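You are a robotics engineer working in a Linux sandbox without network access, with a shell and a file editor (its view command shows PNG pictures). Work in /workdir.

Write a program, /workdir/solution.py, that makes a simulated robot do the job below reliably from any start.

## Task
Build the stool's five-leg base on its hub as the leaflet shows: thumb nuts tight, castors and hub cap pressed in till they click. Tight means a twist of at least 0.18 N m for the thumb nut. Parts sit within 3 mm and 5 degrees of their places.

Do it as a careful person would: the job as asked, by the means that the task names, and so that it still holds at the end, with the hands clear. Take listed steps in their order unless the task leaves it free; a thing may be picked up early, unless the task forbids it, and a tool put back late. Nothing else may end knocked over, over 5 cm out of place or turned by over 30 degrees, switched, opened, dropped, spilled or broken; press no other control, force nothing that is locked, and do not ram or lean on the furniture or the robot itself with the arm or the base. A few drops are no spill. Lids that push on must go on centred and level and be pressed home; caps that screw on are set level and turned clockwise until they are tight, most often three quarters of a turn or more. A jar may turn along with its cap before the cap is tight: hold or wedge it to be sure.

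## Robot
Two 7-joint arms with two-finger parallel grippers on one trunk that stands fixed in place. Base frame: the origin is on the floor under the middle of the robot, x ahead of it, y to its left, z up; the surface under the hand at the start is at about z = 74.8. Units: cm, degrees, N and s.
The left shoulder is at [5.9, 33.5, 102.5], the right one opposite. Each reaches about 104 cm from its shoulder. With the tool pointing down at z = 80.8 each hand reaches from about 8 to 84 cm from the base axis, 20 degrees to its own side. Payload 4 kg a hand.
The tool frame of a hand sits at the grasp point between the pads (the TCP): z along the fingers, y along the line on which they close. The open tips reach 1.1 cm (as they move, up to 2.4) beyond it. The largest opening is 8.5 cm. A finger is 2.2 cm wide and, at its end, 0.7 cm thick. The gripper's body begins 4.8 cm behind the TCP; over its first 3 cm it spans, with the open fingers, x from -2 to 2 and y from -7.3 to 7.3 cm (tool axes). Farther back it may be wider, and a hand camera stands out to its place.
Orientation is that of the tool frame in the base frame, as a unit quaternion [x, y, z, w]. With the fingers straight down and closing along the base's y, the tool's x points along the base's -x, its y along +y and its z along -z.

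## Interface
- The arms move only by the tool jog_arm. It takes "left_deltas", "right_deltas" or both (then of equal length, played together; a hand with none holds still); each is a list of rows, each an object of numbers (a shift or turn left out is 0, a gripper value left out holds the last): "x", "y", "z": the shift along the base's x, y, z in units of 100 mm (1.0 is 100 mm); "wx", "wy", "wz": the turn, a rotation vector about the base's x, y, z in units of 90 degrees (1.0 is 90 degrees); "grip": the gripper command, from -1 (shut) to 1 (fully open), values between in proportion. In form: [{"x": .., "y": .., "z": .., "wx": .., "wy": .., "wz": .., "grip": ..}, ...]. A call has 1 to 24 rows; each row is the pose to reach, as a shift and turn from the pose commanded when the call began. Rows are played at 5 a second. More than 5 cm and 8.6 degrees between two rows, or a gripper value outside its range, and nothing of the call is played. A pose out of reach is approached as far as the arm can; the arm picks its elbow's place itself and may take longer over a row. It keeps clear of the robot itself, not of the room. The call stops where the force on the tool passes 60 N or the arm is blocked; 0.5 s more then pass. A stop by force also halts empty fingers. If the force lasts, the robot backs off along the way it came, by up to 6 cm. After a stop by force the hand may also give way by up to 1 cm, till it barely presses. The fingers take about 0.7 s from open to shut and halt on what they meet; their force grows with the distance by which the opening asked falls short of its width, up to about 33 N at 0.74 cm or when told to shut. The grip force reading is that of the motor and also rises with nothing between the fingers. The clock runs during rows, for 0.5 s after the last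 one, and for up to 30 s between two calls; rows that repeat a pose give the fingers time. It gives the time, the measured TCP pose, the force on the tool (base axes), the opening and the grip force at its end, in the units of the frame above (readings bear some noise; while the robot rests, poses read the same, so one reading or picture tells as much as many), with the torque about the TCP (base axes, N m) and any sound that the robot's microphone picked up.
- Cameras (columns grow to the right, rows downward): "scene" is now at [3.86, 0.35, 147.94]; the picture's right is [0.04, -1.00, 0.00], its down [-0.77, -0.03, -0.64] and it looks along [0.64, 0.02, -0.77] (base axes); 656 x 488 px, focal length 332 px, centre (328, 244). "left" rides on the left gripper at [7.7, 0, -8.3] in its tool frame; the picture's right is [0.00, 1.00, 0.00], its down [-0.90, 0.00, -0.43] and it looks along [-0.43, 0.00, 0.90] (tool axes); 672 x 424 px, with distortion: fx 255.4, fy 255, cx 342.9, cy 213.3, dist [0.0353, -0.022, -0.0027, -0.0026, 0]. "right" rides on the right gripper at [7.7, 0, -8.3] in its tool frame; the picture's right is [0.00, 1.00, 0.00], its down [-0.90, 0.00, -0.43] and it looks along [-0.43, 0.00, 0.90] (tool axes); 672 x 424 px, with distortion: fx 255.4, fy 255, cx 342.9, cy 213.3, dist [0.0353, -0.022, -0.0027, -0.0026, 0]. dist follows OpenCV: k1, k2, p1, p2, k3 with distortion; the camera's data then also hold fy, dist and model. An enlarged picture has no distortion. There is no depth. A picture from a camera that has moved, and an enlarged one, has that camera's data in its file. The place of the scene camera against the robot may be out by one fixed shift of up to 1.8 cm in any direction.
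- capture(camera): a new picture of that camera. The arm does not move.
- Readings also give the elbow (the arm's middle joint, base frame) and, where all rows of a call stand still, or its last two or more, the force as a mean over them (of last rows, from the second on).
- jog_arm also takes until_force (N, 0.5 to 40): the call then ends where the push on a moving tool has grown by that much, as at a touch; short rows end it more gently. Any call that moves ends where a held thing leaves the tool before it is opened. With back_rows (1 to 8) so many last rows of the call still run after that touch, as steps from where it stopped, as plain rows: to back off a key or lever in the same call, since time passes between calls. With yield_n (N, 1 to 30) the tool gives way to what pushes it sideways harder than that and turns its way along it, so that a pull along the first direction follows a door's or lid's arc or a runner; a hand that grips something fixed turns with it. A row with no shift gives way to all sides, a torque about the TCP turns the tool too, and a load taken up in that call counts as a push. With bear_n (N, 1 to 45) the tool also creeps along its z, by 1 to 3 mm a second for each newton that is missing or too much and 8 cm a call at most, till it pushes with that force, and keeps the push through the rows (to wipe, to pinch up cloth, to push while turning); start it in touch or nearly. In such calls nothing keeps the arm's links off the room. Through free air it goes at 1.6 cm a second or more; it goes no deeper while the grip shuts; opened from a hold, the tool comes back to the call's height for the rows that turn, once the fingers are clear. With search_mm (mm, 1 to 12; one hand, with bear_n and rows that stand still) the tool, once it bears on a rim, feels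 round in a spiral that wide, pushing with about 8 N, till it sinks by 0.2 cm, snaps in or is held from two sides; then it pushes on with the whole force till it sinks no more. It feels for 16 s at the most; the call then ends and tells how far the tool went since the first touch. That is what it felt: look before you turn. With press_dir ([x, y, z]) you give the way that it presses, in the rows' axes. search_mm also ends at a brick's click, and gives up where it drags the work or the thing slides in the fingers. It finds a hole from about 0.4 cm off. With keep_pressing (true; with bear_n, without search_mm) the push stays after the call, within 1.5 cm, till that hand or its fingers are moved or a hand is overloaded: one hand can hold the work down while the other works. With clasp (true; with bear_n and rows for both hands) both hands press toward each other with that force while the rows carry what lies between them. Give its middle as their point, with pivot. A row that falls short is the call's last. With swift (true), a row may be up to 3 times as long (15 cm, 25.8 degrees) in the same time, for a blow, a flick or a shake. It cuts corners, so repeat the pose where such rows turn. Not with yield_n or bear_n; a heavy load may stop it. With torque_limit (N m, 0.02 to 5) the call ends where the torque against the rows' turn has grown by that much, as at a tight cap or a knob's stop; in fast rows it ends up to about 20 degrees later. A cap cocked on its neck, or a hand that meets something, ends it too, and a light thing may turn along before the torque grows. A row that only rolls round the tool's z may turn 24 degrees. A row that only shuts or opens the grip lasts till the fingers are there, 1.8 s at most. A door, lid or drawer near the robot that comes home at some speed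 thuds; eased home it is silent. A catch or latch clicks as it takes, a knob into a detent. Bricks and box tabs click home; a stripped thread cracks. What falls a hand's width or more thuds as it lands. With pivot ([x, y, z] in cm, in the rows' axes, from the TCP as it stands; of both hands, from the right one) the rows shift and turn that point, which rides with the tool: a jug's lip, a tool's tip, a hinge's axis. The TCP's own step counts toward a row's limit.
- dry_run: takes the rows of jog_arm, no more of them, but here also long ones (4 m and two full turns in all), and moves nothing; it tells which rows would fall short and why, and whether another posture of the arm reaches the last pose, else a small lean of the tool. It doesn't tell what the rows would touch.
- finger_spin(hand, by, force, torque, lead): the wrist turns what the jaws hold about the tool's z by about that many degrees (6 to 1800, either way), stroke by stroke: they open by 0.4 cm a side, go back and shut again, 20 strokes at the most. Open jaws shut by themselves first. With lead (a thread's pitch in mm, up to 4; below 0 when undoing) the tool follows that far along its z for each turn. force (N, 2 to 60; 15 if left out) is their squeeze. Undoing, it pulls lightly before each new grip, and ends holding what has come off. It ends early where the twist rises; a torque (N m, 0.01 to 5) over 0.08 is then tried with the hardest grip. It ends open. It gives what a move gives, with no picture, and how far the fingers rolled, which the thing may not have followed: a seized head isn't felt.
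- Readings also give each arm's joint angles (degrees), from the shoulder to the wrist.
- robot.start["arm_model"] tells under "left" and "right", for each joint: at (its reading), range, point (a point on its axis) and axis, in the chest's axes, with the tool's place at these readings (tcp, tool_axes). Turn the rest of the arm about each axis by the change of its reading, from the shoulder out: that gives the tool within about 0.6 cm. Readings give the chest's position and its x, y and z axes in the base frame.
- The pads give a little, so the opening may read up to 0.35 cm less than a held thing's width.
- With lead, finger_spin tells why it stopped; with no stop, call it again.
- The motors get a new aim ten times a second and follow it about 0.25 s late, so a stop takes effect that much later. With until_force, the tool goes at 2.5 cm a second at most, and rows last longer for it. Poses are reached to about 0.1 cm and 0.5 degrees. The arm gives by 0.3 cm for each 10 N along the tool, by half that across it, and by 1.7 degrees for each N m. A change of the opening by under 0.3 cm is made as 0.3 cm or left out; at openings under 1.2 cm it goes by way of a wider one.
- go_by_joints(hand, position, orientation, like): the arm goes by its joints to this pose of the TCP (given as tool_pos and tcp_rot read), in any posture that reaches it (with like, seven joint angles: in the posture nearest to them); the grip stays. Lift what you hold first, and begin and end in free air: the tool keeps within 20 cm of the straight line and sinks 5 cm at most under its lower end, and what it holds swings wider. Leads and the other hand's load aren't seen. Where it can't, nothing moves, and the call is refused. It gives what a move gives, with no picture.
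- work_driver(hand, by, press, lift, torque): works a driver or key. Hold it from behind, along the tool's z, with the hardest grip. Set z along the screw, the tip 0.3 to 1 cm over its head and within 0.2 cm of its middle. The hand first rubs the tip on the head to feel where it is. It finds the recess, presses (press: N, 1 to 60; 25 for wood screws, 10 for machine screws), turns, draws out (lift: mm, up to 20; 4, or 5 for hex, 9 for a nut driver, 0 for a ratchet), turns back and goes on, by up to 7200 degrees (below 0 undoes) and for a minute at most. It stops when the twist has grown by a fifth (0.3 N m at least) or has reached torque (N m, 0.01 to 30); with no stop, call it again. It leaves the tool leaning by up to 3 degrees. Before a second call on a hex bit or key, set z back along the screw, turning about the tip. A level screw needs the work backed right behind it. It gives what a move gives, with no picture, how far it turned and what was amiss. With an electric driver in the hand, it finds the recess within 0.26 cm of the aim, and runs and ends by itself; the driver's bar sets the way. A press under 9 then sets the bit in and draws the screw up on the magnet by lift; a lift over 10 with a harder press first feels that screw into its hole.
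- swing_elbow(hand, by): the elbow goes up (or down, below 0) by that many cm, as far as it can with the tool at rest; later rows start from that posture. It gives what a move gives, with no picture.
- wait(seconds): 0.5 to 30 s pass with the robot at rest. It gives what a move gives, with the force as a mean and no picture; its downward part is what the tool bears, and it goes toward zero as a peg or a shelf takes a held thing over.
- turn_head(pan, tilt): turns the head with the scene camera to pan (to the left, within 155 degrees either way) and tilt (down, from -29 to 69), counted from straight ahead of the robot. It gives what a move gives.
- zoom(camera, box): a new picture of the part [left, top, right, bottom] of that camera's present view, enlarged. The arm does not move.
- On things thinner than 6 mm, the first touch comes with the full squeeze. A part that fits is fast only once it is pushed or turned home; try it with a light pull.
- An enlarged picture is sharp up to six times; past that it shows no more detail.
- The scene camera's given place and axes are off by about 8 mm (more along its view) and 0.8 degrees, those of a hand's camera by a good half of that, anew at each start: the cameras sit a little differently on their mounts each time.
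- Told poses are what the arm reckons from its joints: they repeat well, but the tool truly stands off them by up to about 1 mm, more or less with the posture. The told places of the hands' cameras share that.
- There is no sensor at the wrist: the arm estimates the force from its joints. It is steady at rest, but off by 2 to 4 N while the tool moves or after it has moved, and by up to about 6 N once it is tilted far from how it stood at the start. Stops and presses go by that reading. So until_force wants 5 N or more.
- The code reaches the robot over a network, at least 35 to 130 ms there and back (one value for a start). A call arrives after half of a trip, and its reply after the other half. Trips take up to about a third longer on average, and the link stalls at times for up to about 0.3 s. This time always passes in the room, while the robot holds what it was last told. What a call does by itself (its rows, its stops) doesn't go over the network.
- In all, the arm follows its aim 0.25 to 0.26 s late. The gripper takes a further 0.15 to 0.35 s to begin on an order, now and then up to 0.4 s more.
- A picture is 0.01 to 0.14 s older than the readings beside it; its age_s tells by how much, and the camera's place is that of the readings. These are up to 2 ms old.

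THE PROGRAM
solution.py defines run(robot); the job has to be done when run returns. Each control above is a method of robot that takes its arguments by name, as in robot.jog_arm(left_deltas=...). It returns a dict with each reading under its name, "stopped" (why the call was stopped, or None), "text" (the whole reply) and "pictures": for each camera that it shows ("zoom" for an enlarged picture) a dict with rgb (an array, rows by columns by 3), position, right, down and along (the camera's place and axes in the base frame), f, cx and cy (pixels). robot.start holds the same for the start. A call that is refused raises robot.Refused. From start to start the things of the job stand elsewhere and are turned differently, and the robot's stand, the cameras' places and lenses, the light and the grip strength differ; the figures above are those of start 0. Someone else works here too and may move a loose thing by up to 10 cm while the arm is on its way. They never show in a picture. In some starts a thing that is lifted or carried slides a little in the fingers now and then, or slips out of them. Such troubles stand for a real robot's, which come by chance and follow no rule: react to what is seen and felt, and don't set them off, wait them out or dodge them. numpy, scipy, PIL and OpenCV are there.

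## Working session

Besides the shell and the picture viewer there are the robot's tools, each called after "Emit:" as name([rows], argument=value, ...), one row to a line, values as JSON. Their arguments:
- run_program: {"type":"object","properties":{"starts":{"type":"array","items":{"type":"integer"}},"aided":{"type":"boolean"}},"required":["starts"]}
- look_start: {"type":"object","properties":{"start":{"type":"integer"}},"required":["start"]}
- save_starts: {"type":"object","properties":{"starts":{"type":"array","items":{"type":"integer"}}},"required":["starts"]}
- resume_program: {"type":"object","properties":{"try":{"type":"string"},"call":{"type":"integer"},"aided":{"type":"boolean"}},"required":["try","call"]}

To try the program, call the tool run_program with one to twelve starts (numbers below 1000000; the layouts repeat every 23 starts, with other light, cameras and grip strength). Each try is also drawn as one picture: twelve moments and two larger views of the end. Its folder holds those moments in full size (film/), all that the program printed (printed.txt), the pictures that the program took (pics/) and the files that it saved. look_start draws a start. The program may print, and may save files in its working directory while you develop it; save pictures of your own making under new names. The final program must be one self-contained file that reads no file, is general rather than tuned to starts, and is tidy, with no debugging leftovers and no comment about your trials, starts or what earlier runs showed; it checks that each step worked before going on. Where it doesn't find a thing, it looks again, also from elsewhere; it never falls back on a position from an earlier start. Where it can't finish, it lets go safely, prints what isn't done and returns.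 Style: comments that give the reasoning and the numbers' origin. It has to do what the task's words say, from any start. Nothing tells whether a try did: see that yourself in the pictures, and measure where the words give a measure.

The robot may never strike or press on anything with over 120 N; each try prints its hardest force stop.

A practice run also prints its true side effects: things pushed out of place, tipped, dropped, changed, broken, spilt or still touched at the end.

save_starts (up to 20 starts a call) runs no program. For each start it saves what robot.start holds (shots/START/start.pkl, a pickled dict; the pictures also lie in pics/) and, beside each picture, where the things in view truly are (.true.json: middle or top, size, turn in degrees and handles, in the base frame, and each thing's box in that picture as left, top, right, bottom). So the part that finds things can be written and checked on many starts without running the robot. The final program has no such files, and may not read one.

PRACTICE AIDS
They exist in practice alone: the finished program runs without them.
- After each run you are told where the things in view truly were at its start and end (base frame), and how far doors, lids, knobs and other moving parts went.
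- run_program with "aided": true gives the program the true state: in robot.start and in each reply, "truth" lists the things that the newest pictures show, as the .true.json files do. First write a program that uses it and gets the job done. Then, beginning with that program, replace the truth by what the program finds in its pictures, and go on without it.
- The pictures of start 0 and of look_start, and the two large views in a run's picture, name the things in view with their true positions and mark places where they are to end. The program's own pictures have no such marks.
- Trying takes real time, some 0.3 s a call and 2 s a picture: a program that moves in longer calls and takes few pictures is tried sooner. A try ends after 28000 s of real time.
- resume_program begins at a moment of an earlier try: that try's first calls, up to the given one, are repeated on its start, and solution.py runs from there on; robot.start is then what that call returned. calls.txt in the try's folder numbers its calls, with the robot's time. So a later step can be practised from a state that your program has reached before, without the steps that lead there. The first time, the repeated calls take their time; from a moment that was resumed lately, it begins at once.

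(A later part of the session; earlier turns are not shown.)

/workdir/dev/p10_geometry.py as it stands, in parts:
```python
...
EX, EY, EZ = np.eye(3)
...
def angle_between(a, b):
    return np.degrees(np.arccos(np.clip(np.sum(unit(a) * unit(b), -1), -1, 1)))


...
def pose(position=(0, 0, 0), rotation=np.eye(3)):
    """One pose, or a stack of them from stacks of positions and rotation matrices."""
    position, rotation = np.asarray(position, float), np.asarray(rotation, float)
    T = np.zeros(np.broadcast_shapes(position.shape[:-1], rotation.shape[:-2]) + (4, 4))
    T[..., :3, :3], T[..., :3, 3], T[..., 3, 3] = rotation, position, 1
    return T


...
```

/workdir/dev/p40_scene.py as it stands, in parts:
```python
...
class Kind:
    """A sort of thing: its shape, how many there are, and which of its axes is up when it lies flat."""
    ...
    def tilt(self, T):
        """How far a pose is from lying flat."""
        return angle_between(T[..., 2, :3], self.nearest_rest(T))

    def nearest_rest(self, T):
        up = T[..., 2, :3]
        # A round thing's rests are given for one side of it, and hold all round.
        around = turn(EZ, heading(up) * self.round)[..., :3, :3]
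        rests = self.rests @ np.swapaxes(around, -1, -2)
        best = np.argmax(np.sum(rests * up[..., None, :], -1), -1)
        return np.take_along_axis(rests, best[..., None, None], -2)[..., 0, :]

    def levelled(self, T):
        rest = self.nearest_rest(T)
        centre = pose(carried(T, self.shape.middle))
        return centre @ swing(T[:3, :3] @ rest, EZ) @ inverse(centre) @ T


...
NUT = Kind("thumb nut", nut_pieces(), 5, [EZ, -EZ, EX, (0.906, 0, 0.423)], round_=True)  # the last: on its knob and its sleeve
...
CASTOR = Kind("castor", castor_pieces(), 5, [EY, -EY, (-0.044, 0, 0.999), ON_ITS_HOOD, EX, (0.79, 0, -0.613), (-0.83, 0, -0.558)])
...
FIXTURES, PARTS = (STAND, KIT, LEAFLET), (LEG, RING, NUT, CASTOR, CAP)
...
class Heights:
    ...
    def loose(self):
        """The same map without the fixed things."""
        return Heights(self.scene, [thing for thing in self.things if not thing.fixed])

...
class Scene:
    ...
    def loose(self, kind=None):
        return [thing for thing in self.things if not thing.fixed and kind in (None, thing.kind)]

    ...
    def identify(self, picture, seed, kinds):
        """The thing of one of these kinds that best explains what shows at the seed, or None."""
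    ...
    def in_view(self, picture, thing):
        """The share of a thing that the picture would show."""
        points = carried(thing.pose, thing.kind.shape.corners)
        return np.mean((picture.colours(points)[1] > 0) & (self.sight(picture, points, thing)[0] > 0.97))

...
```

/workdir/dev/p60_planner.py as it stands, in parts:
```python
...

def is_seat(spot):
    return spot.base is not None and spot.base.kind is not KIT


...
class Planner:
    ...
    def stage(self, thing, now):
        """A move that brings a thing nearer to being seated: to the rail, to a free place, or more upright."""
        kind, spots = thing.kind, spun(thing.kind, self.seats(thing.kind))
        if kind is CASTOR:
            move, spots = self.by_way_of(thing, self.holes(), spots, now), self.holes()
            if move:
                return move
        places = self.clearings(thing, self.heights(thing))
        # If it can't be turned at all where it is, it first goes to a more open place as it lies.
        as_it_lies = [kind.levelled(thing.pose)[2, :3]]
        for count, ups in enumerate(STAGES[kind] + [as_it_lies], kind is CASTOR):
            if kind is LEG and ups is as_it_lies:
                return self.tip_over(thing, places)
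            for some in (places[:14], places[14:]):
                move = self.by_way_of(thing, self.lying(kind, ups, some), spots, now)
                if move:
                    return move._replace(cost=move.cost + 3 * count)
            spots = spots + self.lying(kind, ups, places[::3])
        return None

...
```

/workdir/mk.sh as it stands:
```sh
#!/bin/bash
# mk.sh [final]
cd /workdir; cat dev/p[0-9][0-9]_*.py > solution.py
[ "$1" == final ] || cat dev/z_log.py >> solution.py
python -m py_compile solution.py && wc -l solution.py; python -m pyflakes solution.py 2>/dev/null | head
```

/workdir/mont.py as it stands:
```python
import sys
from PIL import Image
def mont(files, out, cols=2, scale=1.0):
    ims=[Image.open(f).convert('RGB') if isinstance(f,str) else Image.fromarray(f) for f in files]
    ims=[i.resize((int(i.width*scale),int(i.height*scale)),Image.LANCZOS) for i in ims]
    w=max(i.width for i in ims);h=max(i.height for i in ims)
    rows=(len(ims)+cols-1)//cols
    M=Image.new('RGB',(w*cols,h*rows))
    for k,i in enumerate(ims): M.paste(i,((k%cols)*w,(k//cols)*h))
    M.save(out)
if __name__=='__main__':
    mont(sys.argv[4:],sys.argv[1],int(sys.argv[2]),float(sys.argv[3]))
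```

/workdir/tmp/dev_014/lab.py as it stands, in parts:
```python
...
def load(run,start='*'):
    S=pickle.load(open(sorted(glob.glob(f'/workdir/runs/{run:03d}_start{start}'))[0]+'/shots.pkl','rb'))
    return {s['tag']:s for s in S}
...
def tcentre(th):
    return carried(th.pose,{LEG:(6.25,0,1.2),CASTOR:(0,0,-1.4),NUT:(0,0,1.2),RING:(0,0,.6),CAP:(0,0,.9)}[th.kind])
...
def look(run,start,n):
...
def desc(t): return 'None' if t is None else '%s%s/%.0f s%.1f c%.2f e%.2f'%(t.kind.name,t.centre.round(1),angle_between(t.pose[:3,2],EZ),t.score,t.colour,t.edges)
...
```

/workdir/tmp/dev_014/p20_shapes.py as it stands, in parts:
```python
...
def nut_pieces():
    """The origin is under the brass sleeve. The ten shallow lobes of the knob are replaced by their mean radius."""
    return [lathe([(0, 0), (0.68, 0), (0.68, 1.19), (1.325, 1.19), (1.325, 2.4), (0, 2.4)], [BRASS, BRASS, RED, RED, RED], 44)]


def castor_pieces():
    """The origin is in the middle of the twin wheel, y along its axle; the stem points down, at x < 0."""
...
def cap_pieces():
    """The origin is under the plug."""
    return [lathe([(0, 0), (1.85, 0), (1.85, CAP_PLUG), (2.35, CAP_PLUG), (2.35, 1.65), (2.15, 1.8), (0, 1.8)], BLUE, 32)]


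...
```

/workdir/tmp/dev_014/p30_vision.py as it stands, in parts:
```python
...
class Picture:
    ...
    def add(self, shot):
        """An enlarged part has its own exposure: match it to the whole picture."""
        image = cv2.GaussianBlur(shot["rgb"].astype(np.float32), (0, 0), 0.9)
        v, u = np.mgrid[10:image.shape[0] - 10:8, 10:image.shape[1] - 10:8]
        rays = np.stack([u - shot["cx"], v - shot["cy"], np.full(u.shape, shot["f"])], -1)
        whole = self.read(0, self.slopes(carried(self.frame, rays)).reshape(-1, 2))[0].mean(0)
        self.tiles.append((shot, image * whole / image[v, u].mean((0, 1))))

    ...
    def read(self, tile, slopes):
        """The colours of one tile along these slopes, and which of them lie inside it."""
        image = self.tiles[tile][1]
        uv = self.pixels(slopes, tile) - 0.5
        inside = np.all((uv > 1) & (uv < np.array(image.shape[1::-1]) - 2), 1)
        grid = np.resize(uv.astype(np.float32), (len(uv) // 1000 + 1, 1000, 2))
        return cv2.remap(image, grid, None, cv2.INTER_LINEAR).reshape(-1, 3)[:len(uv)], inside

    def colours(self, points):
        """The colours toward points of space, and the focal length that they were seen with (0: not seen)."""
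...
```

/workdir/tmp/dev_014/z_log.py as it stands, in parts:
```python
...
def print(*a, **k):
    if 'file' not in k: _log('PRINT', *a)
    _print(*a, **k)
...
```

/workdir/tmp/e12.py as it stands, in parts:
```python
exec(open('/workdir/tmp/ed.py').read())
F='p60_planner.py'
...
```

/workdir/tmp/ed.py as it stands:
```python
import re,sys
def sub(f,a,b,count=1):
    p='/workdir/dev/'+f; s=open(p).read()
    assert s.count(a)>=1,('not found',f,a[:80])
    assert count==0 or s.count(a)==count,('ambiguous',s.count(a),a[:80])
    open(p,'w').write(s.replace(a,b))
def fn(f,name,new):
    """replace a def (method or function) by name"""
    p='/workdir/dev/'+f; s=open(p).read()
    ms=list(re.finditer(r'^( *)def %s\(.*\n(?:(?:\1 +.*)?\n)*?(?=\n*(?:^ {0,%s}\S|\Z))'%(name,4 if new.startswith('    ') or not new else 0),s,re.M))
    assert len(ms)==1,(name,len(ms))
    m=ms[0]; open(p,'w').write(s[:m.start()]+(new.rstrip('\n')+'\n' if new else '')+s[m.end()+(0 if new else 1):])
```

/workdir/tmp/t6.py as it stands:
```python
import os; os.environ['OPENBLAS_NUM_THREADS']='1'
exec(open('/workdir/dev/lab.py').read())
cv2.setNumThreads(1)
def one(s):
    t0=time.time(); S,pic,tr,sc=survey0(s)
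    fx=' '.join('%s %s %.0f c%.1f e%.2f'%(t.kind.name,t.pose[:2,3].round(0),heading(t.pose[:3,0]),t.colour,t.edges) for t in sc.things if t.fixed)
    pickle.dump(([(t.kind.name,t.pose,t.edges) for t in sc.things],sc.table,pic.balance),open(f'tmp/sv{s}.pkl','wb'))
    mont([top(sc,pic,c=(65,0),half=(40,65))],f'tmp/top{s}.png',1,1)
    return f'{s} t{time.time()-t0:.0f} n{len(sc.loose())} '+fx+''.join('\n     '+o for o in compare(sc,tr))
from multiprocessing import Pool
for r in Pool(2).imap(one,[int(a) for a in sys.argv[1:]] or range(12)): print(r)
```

```bash
cd /workdir; cat dev/lab.py; ls runs | tr '\n' ' '; ls runs/015_start10 | head -30; ls runs/015_*/look*.pkl | wc -l; df -h . | tail -1
```

```text
import sys,glob,pickle,time,json
sys.path.insert(0,'/workdir')
from mont import mont
for f in sorted(glob.glob('/workdir/dev/p[0-9][0-9]_*.py')): exec(compile(open(f).read(),f,'exec'))
np.set_printoptions(precision=2,suppress=True,linewidth=170)
def load(run,start='*'):
    S=pickle.load(open(sorted(glob.glob(f'/workdir/runs/{run:03d}_start{start}'))[0]+'/shots.pkl','rb'))
    return {s['tag']:s for s in S}
def overlay(scene,pic,tile=0,things=None,grip=False,scale=1,bright=1):
    im=np.clip(pic.tiles[tile][1]*pic.balance*bright,0,255).astype(np.uint8)
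    im=cv2.resize(im,None,fx=scale,fy=scale,interpolation=cv2.INTER_CUBIC)
    B=[(t.kind.shape,t.pose) for t in (scene.things if things is None else things)]+([pic.gripper] if grip and pic.gripper else [])
    for sh,T in B:
        if sh is (pic.gripper or [0])[0]: P=sh.edge_points[sh.cast(carried(inverse(T),pic.eye),sh.edge_points-carried(inverse(T),pic.eye))[0]>.99]
        else: P=sh.outline(carried(inverse(T),pic.eye),2000)[0]
        for u in (pic.pixels(pic.slopes(carried(T,P)),tile)*scale-.5): cv2.circle(im,(int(u[0]*16),int(u[1]*16)),8,(255,0,255),-1,cv2.LINE_AA,4)
    return im
def top(scene,pic,c=(60,0),half=(36,70),size=.1,things=None):
    x,y=np.meshgrid(np.arange(half[0],-half[0],-size)+c[0],np.arange(half[1],-half[1],-size)+c[1],indexing='ij')
    z=scene.table_height+1.5
    im=np.clip(pic.colours(np.stack([x,y,0*x+z],-1))[0],0,255).astype(np.uint8)
    def px(P):
        P=pic.eye+(P-pic.eye)*((z-pic.eye[2])/(P[:,2:]-pic.eye[2])); return np.c_[(half[1]+c[1]-P[:,1])/size,(half[0]+c[0]-P[:,0])/size]
    for t in (scene.things if things is None else things):
        sh=t.kind.shape
        for u in px(carried(t.pose,sh.outline(carried(inverse(t.pose),pic.eye),2000)[0])): cv2.circle(im,(int(u[0]*16),int(u[1]*16)),6,(255,0,255),-1,cv2.LINE_AA,4)
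    cv2.polylines(im,[px(np.c_[scene.table,[scene.table_height]*4]).astype(np.int32)],True,(255,255,0))
    return im
def head(s):
    S=load(10 if s in(3,8,9) else 11,s); pic=Picture(Camera('scene'),S['full'])
    for t in S:
        if t[0]=='t' and t!='truth': pic.add(S[t])
    tr=S['truth']['truth']
    while isinstance(tr,dict): tr=tr.get('things') or tr.get('scene')
    return S,pic,tr

def tpose(t):
    return np.array(t['centre'])
NAMES={'stool leg':LEG,'clamp ring':RING,'thumb nut':NUT,'stool castor':CASTOR,'hub cap':CAP}
def tcentre(th):
    return carried(th.pose,{LEG:(6.25,0,1.2),CASTOR:(0,0,-1.4),NUT:(0,0,1.2),RING:(0,0,.6),CAP:(0,0,.9)}[th.kind])
def survey0(s):
    S,pic,tr=head(s); sc=Scene()
    pic.set_balance(sc); sc.find_table(pic); pic.set_balance(sc)
    sc.search(pic,FIXTURES,(60,0),75); pic.set_balance(sc)
    sc.refresh(pic,np.array([60.,0,75]),65)
    return S,pic,tr,sc
def compare(sc,tr,tol=.6,ttol=8,align=True):
    pairs=[]; out=[]
    for t in tr:
        k=NAMES.get(t['name']); L=sc.all(k)
        if not L: out.append('MISSING '+t['name']); continue
        th=min(L,key=lambda th:np.linalg.norm(tcentre(th)-t['centre'])); pairs.append((t,th,tcentre(th)-t['centre']))
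    D=np.array([p[2] for p in pairs]); A=np.array([[1,*p[0]['centre'][:2]] for p in pairs])
    if align:
        w=(np.linalg.norm(D-np.median(D,0),axis=1)<1.5)*1.
        for _ in range(4):
            R=D-A@np.linalg.lstsq(A*w[:,None],D*w[:,None],rcond=None)[0]; w=1/(1+(np.linalg.norm(R,axis=1)/.3)**2)
        D=R
    for (t,th,_),d in zip(pairs,D):
        tilt=angle_between(th.pose[:3,2],EZ); dy=wrapped(heading(th.pose[:3,0])-t['yaw']) if th.kind is LEG else 0
        if np.linalg.norm(d)>tol or abs(tilt-t['tilt'])>ttol or abs(dy)>4: out.append('%s@%s d%s tilt %.0f/%d dy %.0f c%.1f e%.2f'%(th.kind.name,t['centre'],d.round(1),tilt,t['tilt'],dy,th.colour,th.edges))
    return out

KINDS={k.name:k for k in FIXTURES+PARTS}
def look(run,start,n):
    fs=sorted(glob.glob(f'/workdir/runs/{run:03d}_start{start}/look*.pkl')); f=min(fs,key=lambda f:abs(int(f[-8:-4])-n))
    d=pickle.load(open(f,'rb')); sc=Scene(); sc.table,sc.table_height=d['table'],d['h']
    for name,T,fixed,e in d['things']:
        t=Thing(KINDS[name],T); t.fixed=fixed; t.edges=t.trust=e; sc.things.append(t)
    sc.ground=Heights(sc,[t for t in sc.things if t.fixed])
    tiles=[dict(s,rgb=cv2.imdecode(s['rgb'],1)) for s in d['tiles']]
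    cam=Camera(d['cam']); cam.mount=d['mount']
    pic=Picture(cam,tiles[0],d['offset'],(gripper_shape(round(d['opening'],1)),d['tool']) if d['tool'] is not None else None)
    for s in tiles[1:]: pic.add(s)
    pic.set_balance(sc)
    if d['tool'] is None: pic.set_balance(sc)
    return sc,pic,d
def desc(t): return 'None' if t is None else '%s%s/%.0f s%.1f c%.2f e%.2f'%(t.kind.name,t.centre.round(1),angle_between(t.pose[:3,2],EZ),t.score,t.colour,t.edges)
def near(sc,kind,p): return min(sc.all(kind),key=lambda t:np.linalg.norm(t.centre[:len(p)]-p))
def show(ims,cols=2,name='a',width=560):
    ims=[cv2.resize(i,(width,int(i.shape[0]*width/i.shape[1])),interpolation=cv2.INTER_AREA) for i in ims]
    h=max(i.shape[0] for i in ims); ims=[np.pad(i,((0,h-i.shape[0]),(0,0),(0,0))) for i in ims]
    while len(ims)%cols: ims.append(0*ims[0])
    cv2.imwrite(f'/workdir/tmp/{name}.png',np.vstack([np.hstack(ims[k:k+cols]) for k in range(0,len(ims),cols)])[...,::-1])
002_start0 003_start0 004_start0 005_start0 006_start0 007_start0 008_start0 009_start0 010_start3 010_start8 010_start9 011_start0 011_start1 011_start10 011_start11 011_start2 011_start4 011_start5 011_start6 011_start7 012_start0 012_start5 012_start6 013_start0 013_start1 013_start2 013_start3 013_start5 013_start6 013_start8 013_start9 014_start1 014_start10 014_start11 014_start3 014_start4 014_start5 014_start6 014_start7 014_start8 015_start10 015_start11 015_start2 015_start24 015_start29 015_start30 015_start31 015_start5 015_start9 016_start0 016_start1 016_start10 016_start3 016_start33 016_start4 016_start6 016_start7 016_start8 calls.log
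calls.txt
film
film.png
log.txt
look0013.pkl
look0017.pkl
look0020.pkl
look0023.pkl
look0027.pkl
look0031.pkl
look0034.pkl
look0041.pkl
look0044.pkl
look0048.pkl
look0052.pkl
look0058.pkl
look0061.pkl
look0064.pkl
look0069.pkl
look0075.pkl
look0080.pkl
look0087.pkl
look0092.pkl
look0098.pkl
look0103.pkl
look0110.pkl
look0116.pkl
look0122.pkl
look0127.pkl
1257
/dev/vda        252G  8.9G   73G  11% /
```

```bash
cd /workdir; cat > tmp/t11.py <<'E'
# nut attitudes in hand pictures
import os; os.environ['OPENBLAS_NUM_THREADS']='1'
exec(open('/workdir/dev/lab.py').read())
cv2.setNumThreads(1)
KIND={'n':NUT,'c':CASTOR}[sys.argv[1]]; NAME={NUT:'thumb nut',CASTOR:'stool castor'}[KIND]
def one(f):
    d=pickle.load(open(f,'rb'))
    if d['tool'] is None or not d['truth'] or int(f[-8:-4])<70: return []
    eye=np.array(d['tiles'][0]['position']); out=[]
    zoom=d['tiles'][-1]; 
    run,start=int(f.split('/')[-2][:3]),int(f.split('/')[-2][9:])
    sc=None
    for t in d['truth']:
        if t['name']!=NAME or t['centre'][2]>79 or np.linalg.norm(np.array(t['centre'])-eye)>26 or np.linalg.norm(np.array(t['centre'])-d['tool'][:3,3])<5: continue
        if sc is None: sc,pic,_=look(run,start,int(f[-8:-4]))
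        L=[x for x in sc.loose(KIND) if np.linalg.norm(tcentre(x)-t['centre'])<1.5]
        if not L or sc.in_view(pic,L[0])<.55: continue
        x=L[0]; sc.things.remove(x); y=sc.identify(pic,x.centre,[KIND]); sc.things.append(x)
        out.append((f[14:],t['centre'],t['tilt'],y and angle_between(y.pose[:3,2],EZ),angle_between(eye-x.centre,EZ),pic.colours(x.centre)[1],desc(y)))
    return out
from multiprocessing import Pool
fs=[f for p in sys.argv[2:] for f in sorted(glob.glob(f'/workdir/runs/{p}/look*.pkl'))]
n=0; bad=0; odd=0
for out in Pool(2).imap(one,fs,4):
    for f,c,tt,te,slant,foc,ds in out:
        n+=1; odd+=tt>10
        if te is None or abs(te-tt)>10: bad+=1; print(f,c,'true',tt,'slant %.0f f%.0f'%(slant,foc),ds,flush=True)
print(n,'seen',odd,'odd',bad,'bad')
E
time timeout 570 python tmp/t11.py n '015_start*' '014_start4' '012_start0' '013_start0'| tail -50
```

```text
015_start29/look0179.pkl [64.9, -9.4, 75.2] true 0 slant 59 f255 None
015_start29/look0295.pkl [64.9, -9.4, 75.2] true 0 slant 27 f255 thumb nut[ 65.  -10.1  75.2]/65 s31.4 c2.90 e0.67
015_start29/look0325.pkl [64.9, -9.4, 75.2] true 0 slant 42 f307 thumb nut[65.6 -9.  75.2]/65 s34.0 c2.92 e0.85
015_start29/look0364.pkl [61.0, -18.1, 75.2] true 0 slant 30 f255 thumb nut[ 60.2 -18.5  75.2]/65 s35.6 c2.87 e0.88
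015_start29/look0364.pkl [67.4, -23.0, 75.2] true 0 slant 26 f255 thumb nut[ 66.9 -23.6  75.2]/65 s30.8 c2.78 e0.78
015_start29/look0370.pkl [79.6, -31.4, 75.2] true 0 slant 60 f255 None
015_start29/look0389.pkl [67.4, -23.0, 75.2] true 0 slant 36 f255 thumb nut[ 67.6 -23.6  75.2]/65 s20.1 c1.70 e0.86
015_start29/look0419.pkl [79.6, -31.4, 75.2] true 0 slant 38 f255 thumb nut[ 79.9 -32.1  75.2]/65 s33.7 c2.91 e0.83
015_start29/look0462.pkl [80.1, -24.5, 75.2] true 0 slant 33 f255 thumb nut[ 80.6 -24.9  75.2]/65 s33.9 c2.92 e0.84
015_start30/look0078.pkl [71.6, -0.5, 75.2] true 0 slant 61 f255 None
015_start30/look0126.pkl [66.7, -33.4, 75.2] true 0 slant 65 f255 None
015_start30/look0126.pkl [43.7, -3.8, 75.2] true 0 slant 67 f394 thumb nut[43.5 -2.4 75.4]/90 s25.8 c2.05 e0.65
015_start30/look0126.pkl [63.9, -27.2, 76.0] true 0 slant 58 f255 None
015_start30/look0133.pkl [66.7, -33.4, 75.2] true 0 slant 55 f255 None
015_start30/look0133.pkl [73.7, -36.3, 75.2] true 0 slant 65 f255 None
015_start30/look0133.pkl [63.9, -27.2, 76.0] true 0 slant 49 f255 None
015_start30/look0167.pkl [66.2, -18.7, 76.0] true 0 slant 28 f255 thumb nut[ 65.5 -18.8  76. ]/65 s37.5 c2.91 e0.86
015_start30/look0178.pkl [73.7, -36.3, 75.2] true 0 slant 39 f255 thumb nut[ 74.5 -36.6  75.2]/65 s29.8 c2.76 e0.76
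015_start30/look0374.pkl [63.9, -27.2, 76.0] true 0 slant 67 f255 None
015_start30/look0374.pkl [66.2, -18.7, 76.0] true 0 slant 63 f255 None
015_start30/look0421.pkl [66.7, -33.4, 75.2] true 0 slant 34 f1119 thumb nut[ 66.8 -34.5  74.6]/65 s21.9 c2.05 e0.79
015_start30/look0480.pkl [66.7, -33.4, 75.2] true 0 slant 41 f255 thumb nut[ 66.3 -34.   75.3]/65 s36.3 c2.87 e0.76
015_start30/look0480.pkl [59.7, -14.7, 76.1] true 90 slant 64 f255 None
015_start30/look0485.pkl [59.7, -14.7, 76.1] true 90 slant 51 f255 None
015_start30/look0506.pkl [59.7, -14.7, 76.1] true 90 slant 55 f255 None
015_start31/look0204.pkl [43.7, 18.8, 75.2] true 0 slant 33 f323 thumb nut[43.1 19.  75.2]/65 s34.4 c2.85 e0.85
015_start31/look0212.pkl [43.7, 18.8, 75.2] true 0 slant 29 f392 thumb nut[43.1 18.9 75.2]/65 s34.1 c2.85 e0.82
015_start31/look0246.pkl [43.7, 18.8, 75.2] true 0 slant 60 f255 None
015_start5/look0116.pkl [67.0, -35.4, 76.0] true 0 slant 65 f255 None
015_start5/look0116.pkl [76.5, -16.6, 75.2] true 0 slant 53 f255 None
015_start5/look0122.pkl [67.0, -35.4, 76.0] true 0 slant 81 f255 None
015_start5/look0181.pkl [66.2, -41.2, 76.0] true 0 slant 63 f255 None
015_start5/look0326.pkl [76.5, -16.6, 75.2] true 0 slant 39 f311 thumb nut[ 77.  -17.2  75.2]/65 s32.8 c2.87 e0.77
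015_start5/look0350.pkl [76.5, -16.6, 75.2] true 0 slant 31 f255 thumb nut[ 77.3 -16.6  75.2]/65 s34.9 c2.89 e0.85
015_start5/look0396.pkl [76.5, -16.6, 75.2] true 0 slant 52 f255 None
015_start9/look0097.pkl [68.7, -39.2, 76.0] true 0 slant 59 f255 None
015_start9/look0123.pkl [75.6, -18.0, 75.2] true 0 slant 33 f255 thumb nut[ 75.6 -18.8  75.2]/65 s22.3 c1.91 e0.76
015_start9/look0123.pkl [67.3, -17.9, 75.2] true 0 slant 39 f546 thumb nut[ 66.5 -18.2  75.2]/65 s35.2 c2.87 e0.73
015_start9/look0356.pkl [68.7, -39.2, 76.0] true 0 slant 60 f255 None
015_start9/look0379.pkl [75.6, -18.0, 75.2] true 0 slant 37 f255 thumb nut[ 76.1 -17.3  75.2]/65 s35.5 c2.94 e0.74
015_start9/look0379.pkl [68.7, -39.2, 76.0] true 0 slant 56 f255 None
015_start9/look0429.pkl [68.7, -39.2, 76.0] true 0 slant 29 f255 thumb nut[ 69.1 -38.9  76.4]/65 s39.3 c2.84 e0.76
014_start4/look0174.pkl [73.5, -1.0, 75.2] true 0 slant 29 f255 thumb nut[73.6 -1.8 75.2]/65 s33.3 c2.91 e0.75
014_start4/look0251.pkl [68.9, -39.2, 75.2] true 0 slant 63 f255 None
014_start4/look0274.pkl [70.6, -30.5, 76.0] true 0 slant 41 f255 thumb nut[ 71.2 -30.1  76.1]/65 s33.0 c2.46 e0.81
014_start4/look0326.pkl [87.5, -17.6, 75.2] true 0 slant 64 f255 None
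012_start0/look0129.pkl [70.1, -2.1, 75.2] true 0 slant 58 f255 None
013_start0/look0117.pkl [70.1, -2.1, 75.2] true 0 slant 48 f255 None
013_start0/look0165.pkl [70.1, -2.1, 75.2] true 0 slant 58 f255 None
436 seen 27 odd 87 bad
real	0m46.517s
user	1m20.279s
sys	0m2.884s
```

```bash
cd /workdir; python - <<'E'
import pickle,glob,collections
C=collections.defaultdict(set)
for f in glob.glob('runs/01[2-5]_*/look*.pkl'):
    d=pickle.load(open(f,'rb'))
    for t in d['truth'] or []:
        if t['centre'][2]<79 and t['tilt']>6 and (d['tool'] is None or sum((a-b)**2 for a,b in zip(t['centre'],d['tool'][:3,3]))>25):
            C[t['name'],int(round(t['tilt']/3)*3)].add(f.split('/')[1].replace('_start','/'))
for k in sorted(C):
    if k!=('stool castor',90): print(k,sorted(C[k])[:8])
E
```

```text
('clamp ring', 6) ['013/1', '014/1', '015/24']
('stool castor', 21) ['013/5']
('stool castor', 48) ['013/0', '014/8', '015/31']
('stool castor', 72) ['012/0', '013/0']
('stool castor', 78) ['014/7', '015/30']
('stool castor', 81) ['012/5', '013/5', '014/5', '015/5']
('stool castor', 99) ['013/1', '013/2', '013/3', '014/1', '014/10', '014/11', '014/3', '015/10']
('stool castor', 105) ['014/7', '015/30']
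('stool castor', 123) ['015/31']
('stool castor', 129) ['013/0', '013/8', '014/8', '015/31']
('stool leg', 9) ['013/9']
('stool leg', 18) ['012/0']
('stool leg', 21) ['012/0']
('thumb nut', 63) ['013/5']
('thumb nut', 66) ['012/0', '013/0', '013/8']
('thumb nut', 90) ['013/3', '013/5', '013/6', '013/8', '014/4', '015/30']
('thumb nut', 180) ['013/8', '014/10', '015/10']
```

```bash
cd /workdir; grep -n -A12 "def tilt" runs/015_start2/solution.py; grep -n -B3 -A3 '^CASTOR = ' runs/015_start2/solution.py; grep -n "nearest_rest\|\.rests\|ON_ITS_HOOD" dev/p*.py | cut -c1-170
```

```text
597:    def tilt(self, T):
598-        """How far a pose is from lying flat."""
599-        return np.min([angle_between(T[..., 2, :3], rest) for rest in self.rests], 0)
600-
601-    def levelled(self, T):
602-        rest = self.rests[np.argmax(self.rests @ T[2, :3])]
603-        centre = pose(carried(T, self.shape.middle))
604-        return centre @ swing(T[:3, :3] @ rest, EZ) @ inverse(centre) @ T
605-
606-
607-STAND = Kind("hub", stand_pieces(), 1, [EZ], spacing=0.5)
608-KIT = Kind("kit", kit_pieces(), 1, [EZ], spacing=0.7)
609-LEAFLET = Kind("leaflet", leaflet_pieces(), 1, [EZ], spacing=1)
611-RING = Kind("clamp ring", ring_pieces(), 1, [EZ, -EZ], round_=True)
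612-NUT = Kind("thumb nut", nut_pieces(), 5, [EZ, -EZ], round_=True)
613-# A castor lies on a wheel, leans by its weight in a hole (2.5 degrees), or rests on its hood and its stem.
614:CASTOR = Kind("castor", castor_pieces(), 5, [EY, -EY, (-0.044, 0, 0.999), (-0.735, 0, 0.678)])
615-CAP = Kind("hub cap", cap_pieces(), 1, [EZ, -EZ], round_=True)
616-FIXTURES, PARTS = (STAND, KIT, LEAFLET), (LEG, RING, NUT, CASTOR, CAP)
617-
dev/p40_scene.py:29:        self.rests = np.array(rests, float)
dev/p40_scene.py:50:        return angle_between(T[..., 2, :3], self.nearest_rest(T))
dev/p40_scene.py:52:    def nearest_rest(self, T):
dev/p40_scene.py:56:        rests = self.rests @ np.swapaxes(around, -1, -2)
dev/p40_scene.py:61:        rest = self.nearest_rest(T)
dev/p40_scene.py:74:ON_ITS_HOOD = np.array([-0.735, 0, 0.678])
dev/p40_scene.py:75:CASTOR = Kind("castor", castor_pieces(), 5, [EY, -EY, (-0.044, 0, 0.999), ON_ITS_HOOD, EX, (0.79, 0, -0.613), (-0.83, 0, -0.558)])
dev/p60_planner.py:106:STAGES = {LEG: [[EZ]], RING: [[EZ]], NUT: [[EZ], [EX]], CAP: [[EZ], [EX]], CASTOR: [[EY, -EY], [ON_ITS_HOOD, EX]]}
```

```bash
cd /workdir; cat > tmp/e.py <<'E'
exec(open('/workdir/tmp/ed.py').read())
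F='p40_scene.py'
fn(F,'tilt','''    def tilt(self, T):
        """How far a pose is from lying flat."""
        return np.min([angle_between(T[..., 2, :3], rest) for rest in self.rests], 0)
''')
fn(F,'nearest_rest','')
sub(F,"rest = self.nearest_rest(T)","rest = self.rests[np.argmax(self.rests @ T[2, :3])]")
s=open('/workdir/dev/'+F).read()
i=s.index('NUT = Kind('); j=s.index('FIXTURES, PARTS =')
s=s[:i]+'''NUT = Kind("thumb nut", nut_pieces(), 5, [EZ, -EZ], round_=True)
# A castor lies on a wheel's face, leans by its weight in a hole (2.5 degrees), or rests on its hood and its stem.
ON_ITS_HOOD = np.array([-0.735, 0, 0.678])
CASTOR = Kind("castor", castor_pieces(), 5, [EY, -EY, (-0.044, 0, 0.999), ON_ITS_HOOD])
CAP = Kind("hub cap", cap_pieces(), 1, [EZ, -EZ], round_=True)
'''+s[j:]
open('/workdir/dev/'+F,'w').write(s)
F='p60_planner.py'
sub(F,'''CASTOR: [[EY, -EY], [ON_ITS_HOOD, EX]]}
''','''CASTOR: [[EY, -EY], [ON_ITS_HOOD, EX]]}
# The rarer ways of lying still: a nut on its rim, or on its rim and its sleeve; the cap on its rim; a castor
# on its neck, or on its treads with its neck or its hood as a prop.
ODD_RESTS = {NUT: [EX, (0.906, 0, 0.423)], CAP: [EX], CASTOR: [EX, (0.79, 0, -0.613), (-0.83, 0, -0.558)]}
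''')
sub(F,'''def is_seat(spot):''','''def nearest_rest(thing):
    """The direction in a thing that is up when it lies still much as it lies now."""
    up, rests = thing.pose[2, :3], np.array([*thing.kind.rests, *ODD_RESTS.get(thing.kind, [])])
    return rests[np.argmax(rests @ ((np.hypot(*up[:2]), 0, up[2]) if thing.kind.round else up))]


def is_seat(spot):''')
sub(F,"as_it_lies = [kind.levelled(thing.pose)[2, :3]]","as_it_lies = [nearest_rest(thing)]")
E
python tmp/e.py; ./mk.sh; sed -n 44,58p dev/p40_scene.py; time timeout 570 python tmp/t11.py n '015_start*' '014_start4' '014_start10' '012_start0' '013_start[03568]' > tmp/o1.txt; grep -v "None" tmp/o1.txt | cut -c1-130 | tail -50; grep None tmp/o1.txt | awk '$9<50'
```

```text
2082 solution.py
            face = self.shape.cast(self.shape.middle - far * frame[:, 2], (grid + far * EZ) @ frame.T)[1]
            seen.append((face >= 0) & (self.shape.paints[face] == self.paints[:, None]))
        return frames, np.array(seen, np.float32).reshape(len(frames), -1)

    def tilt(self, T):
        """How far a pose is from lying flat."""
        return np.min([angle_between(T[..., 2, :3], rest) for rest in self.rests], 0)

    def levelled(self, T):
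        rest = self.rests[np.argmax(self.rests @ T[2, :3])]
        centre = pose(carried(T, self.shape.middle))
        return centre @ swing(T[:3, :3] @ rest, EZ) @ inverse(centre) @ T


STAND = Kind("hub", stand_pieces(), 1, [EZ], spacing=0.5)
015_start29/look0109.pkl [80.1, -24.5, 75.2] true 0 slant 61 f255 thumb nut[ 76.9 -24.3  75.4]/24 s17.6 c2.93 e0.00
013_start5/look0529.pkl [58.7, -49.0, 75.1] true 64 slant 32 f255 thumb nut[ 58.6 -48.6  74.5]/0 s29.0 c2.88 e0.82
013_start5/look0529.pkl [65.8, -41.3, 76.1] true 90 slant 7 f255 thumb nut[ 65.9 -41.2  76.2]/79 s32.7 c2.86 e0.86
667 seen 82 odd 65 bad
real	0m43.687s
user	1m23.900s
sys	0m0.961s
```

```bash
cd /workdir; timeout 200 python tmp/t6.py 0 1 8 10 2>&1 | cut -c1-160 | tail; DROP=0.15 timeout 360 python tmp/t10.py 15 118 130
```

```text
0 t9 n17 hub [51.  4.] 0 c2.8 e0.51 kit [ 52. -21.] 0 c2.3 e0.62 leaflet [78.  4.] 0 c0.7 e0.50
1 t10 n17 kit [ 53. -31.] 0 c2.4 e0.45 hub [52. -5.] 1 c2.5 e0.30 leaflet [80. -7.] 0 c0.8 e0.51
     clamp ring@[44.9, -43.4, 76.2] d[-0.6  0.7  0.9] tilt 7/7 dy 0 c2.6 e0.60
8 t9 n17 kit [ 52. -25.] 1 c2.3 e0.54 hub [50.  1.] 3 c2.7 e0.37 leaflet [78.  2.] 2 c0.8 e0.55
10 t9 n17 kit [ 62. -26.] -1 c2.2 e0.59 hub [61. -1.] -1 c2.6 e0.30 leaflet [81.  9.] 0 c1.1 e0.49
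118 31 moves 37s
    thumb nut l [69. 20.]/180->[61. 45.] - c16.6 sp0.6 w1.4 lean 30/60 t2.8
    STUCK castor hub [63. 14. 78.]
119 28 moves 23s
120 31 moves 22s
121 32 moves 39s
122 27 moves 26s
123 28 moves 18s
124 31 moves 25s
125 32 moves 42s
126 27 moves 23s
127 45 moves 89s
128 31 moves 19s
129 27 moves 19s
```

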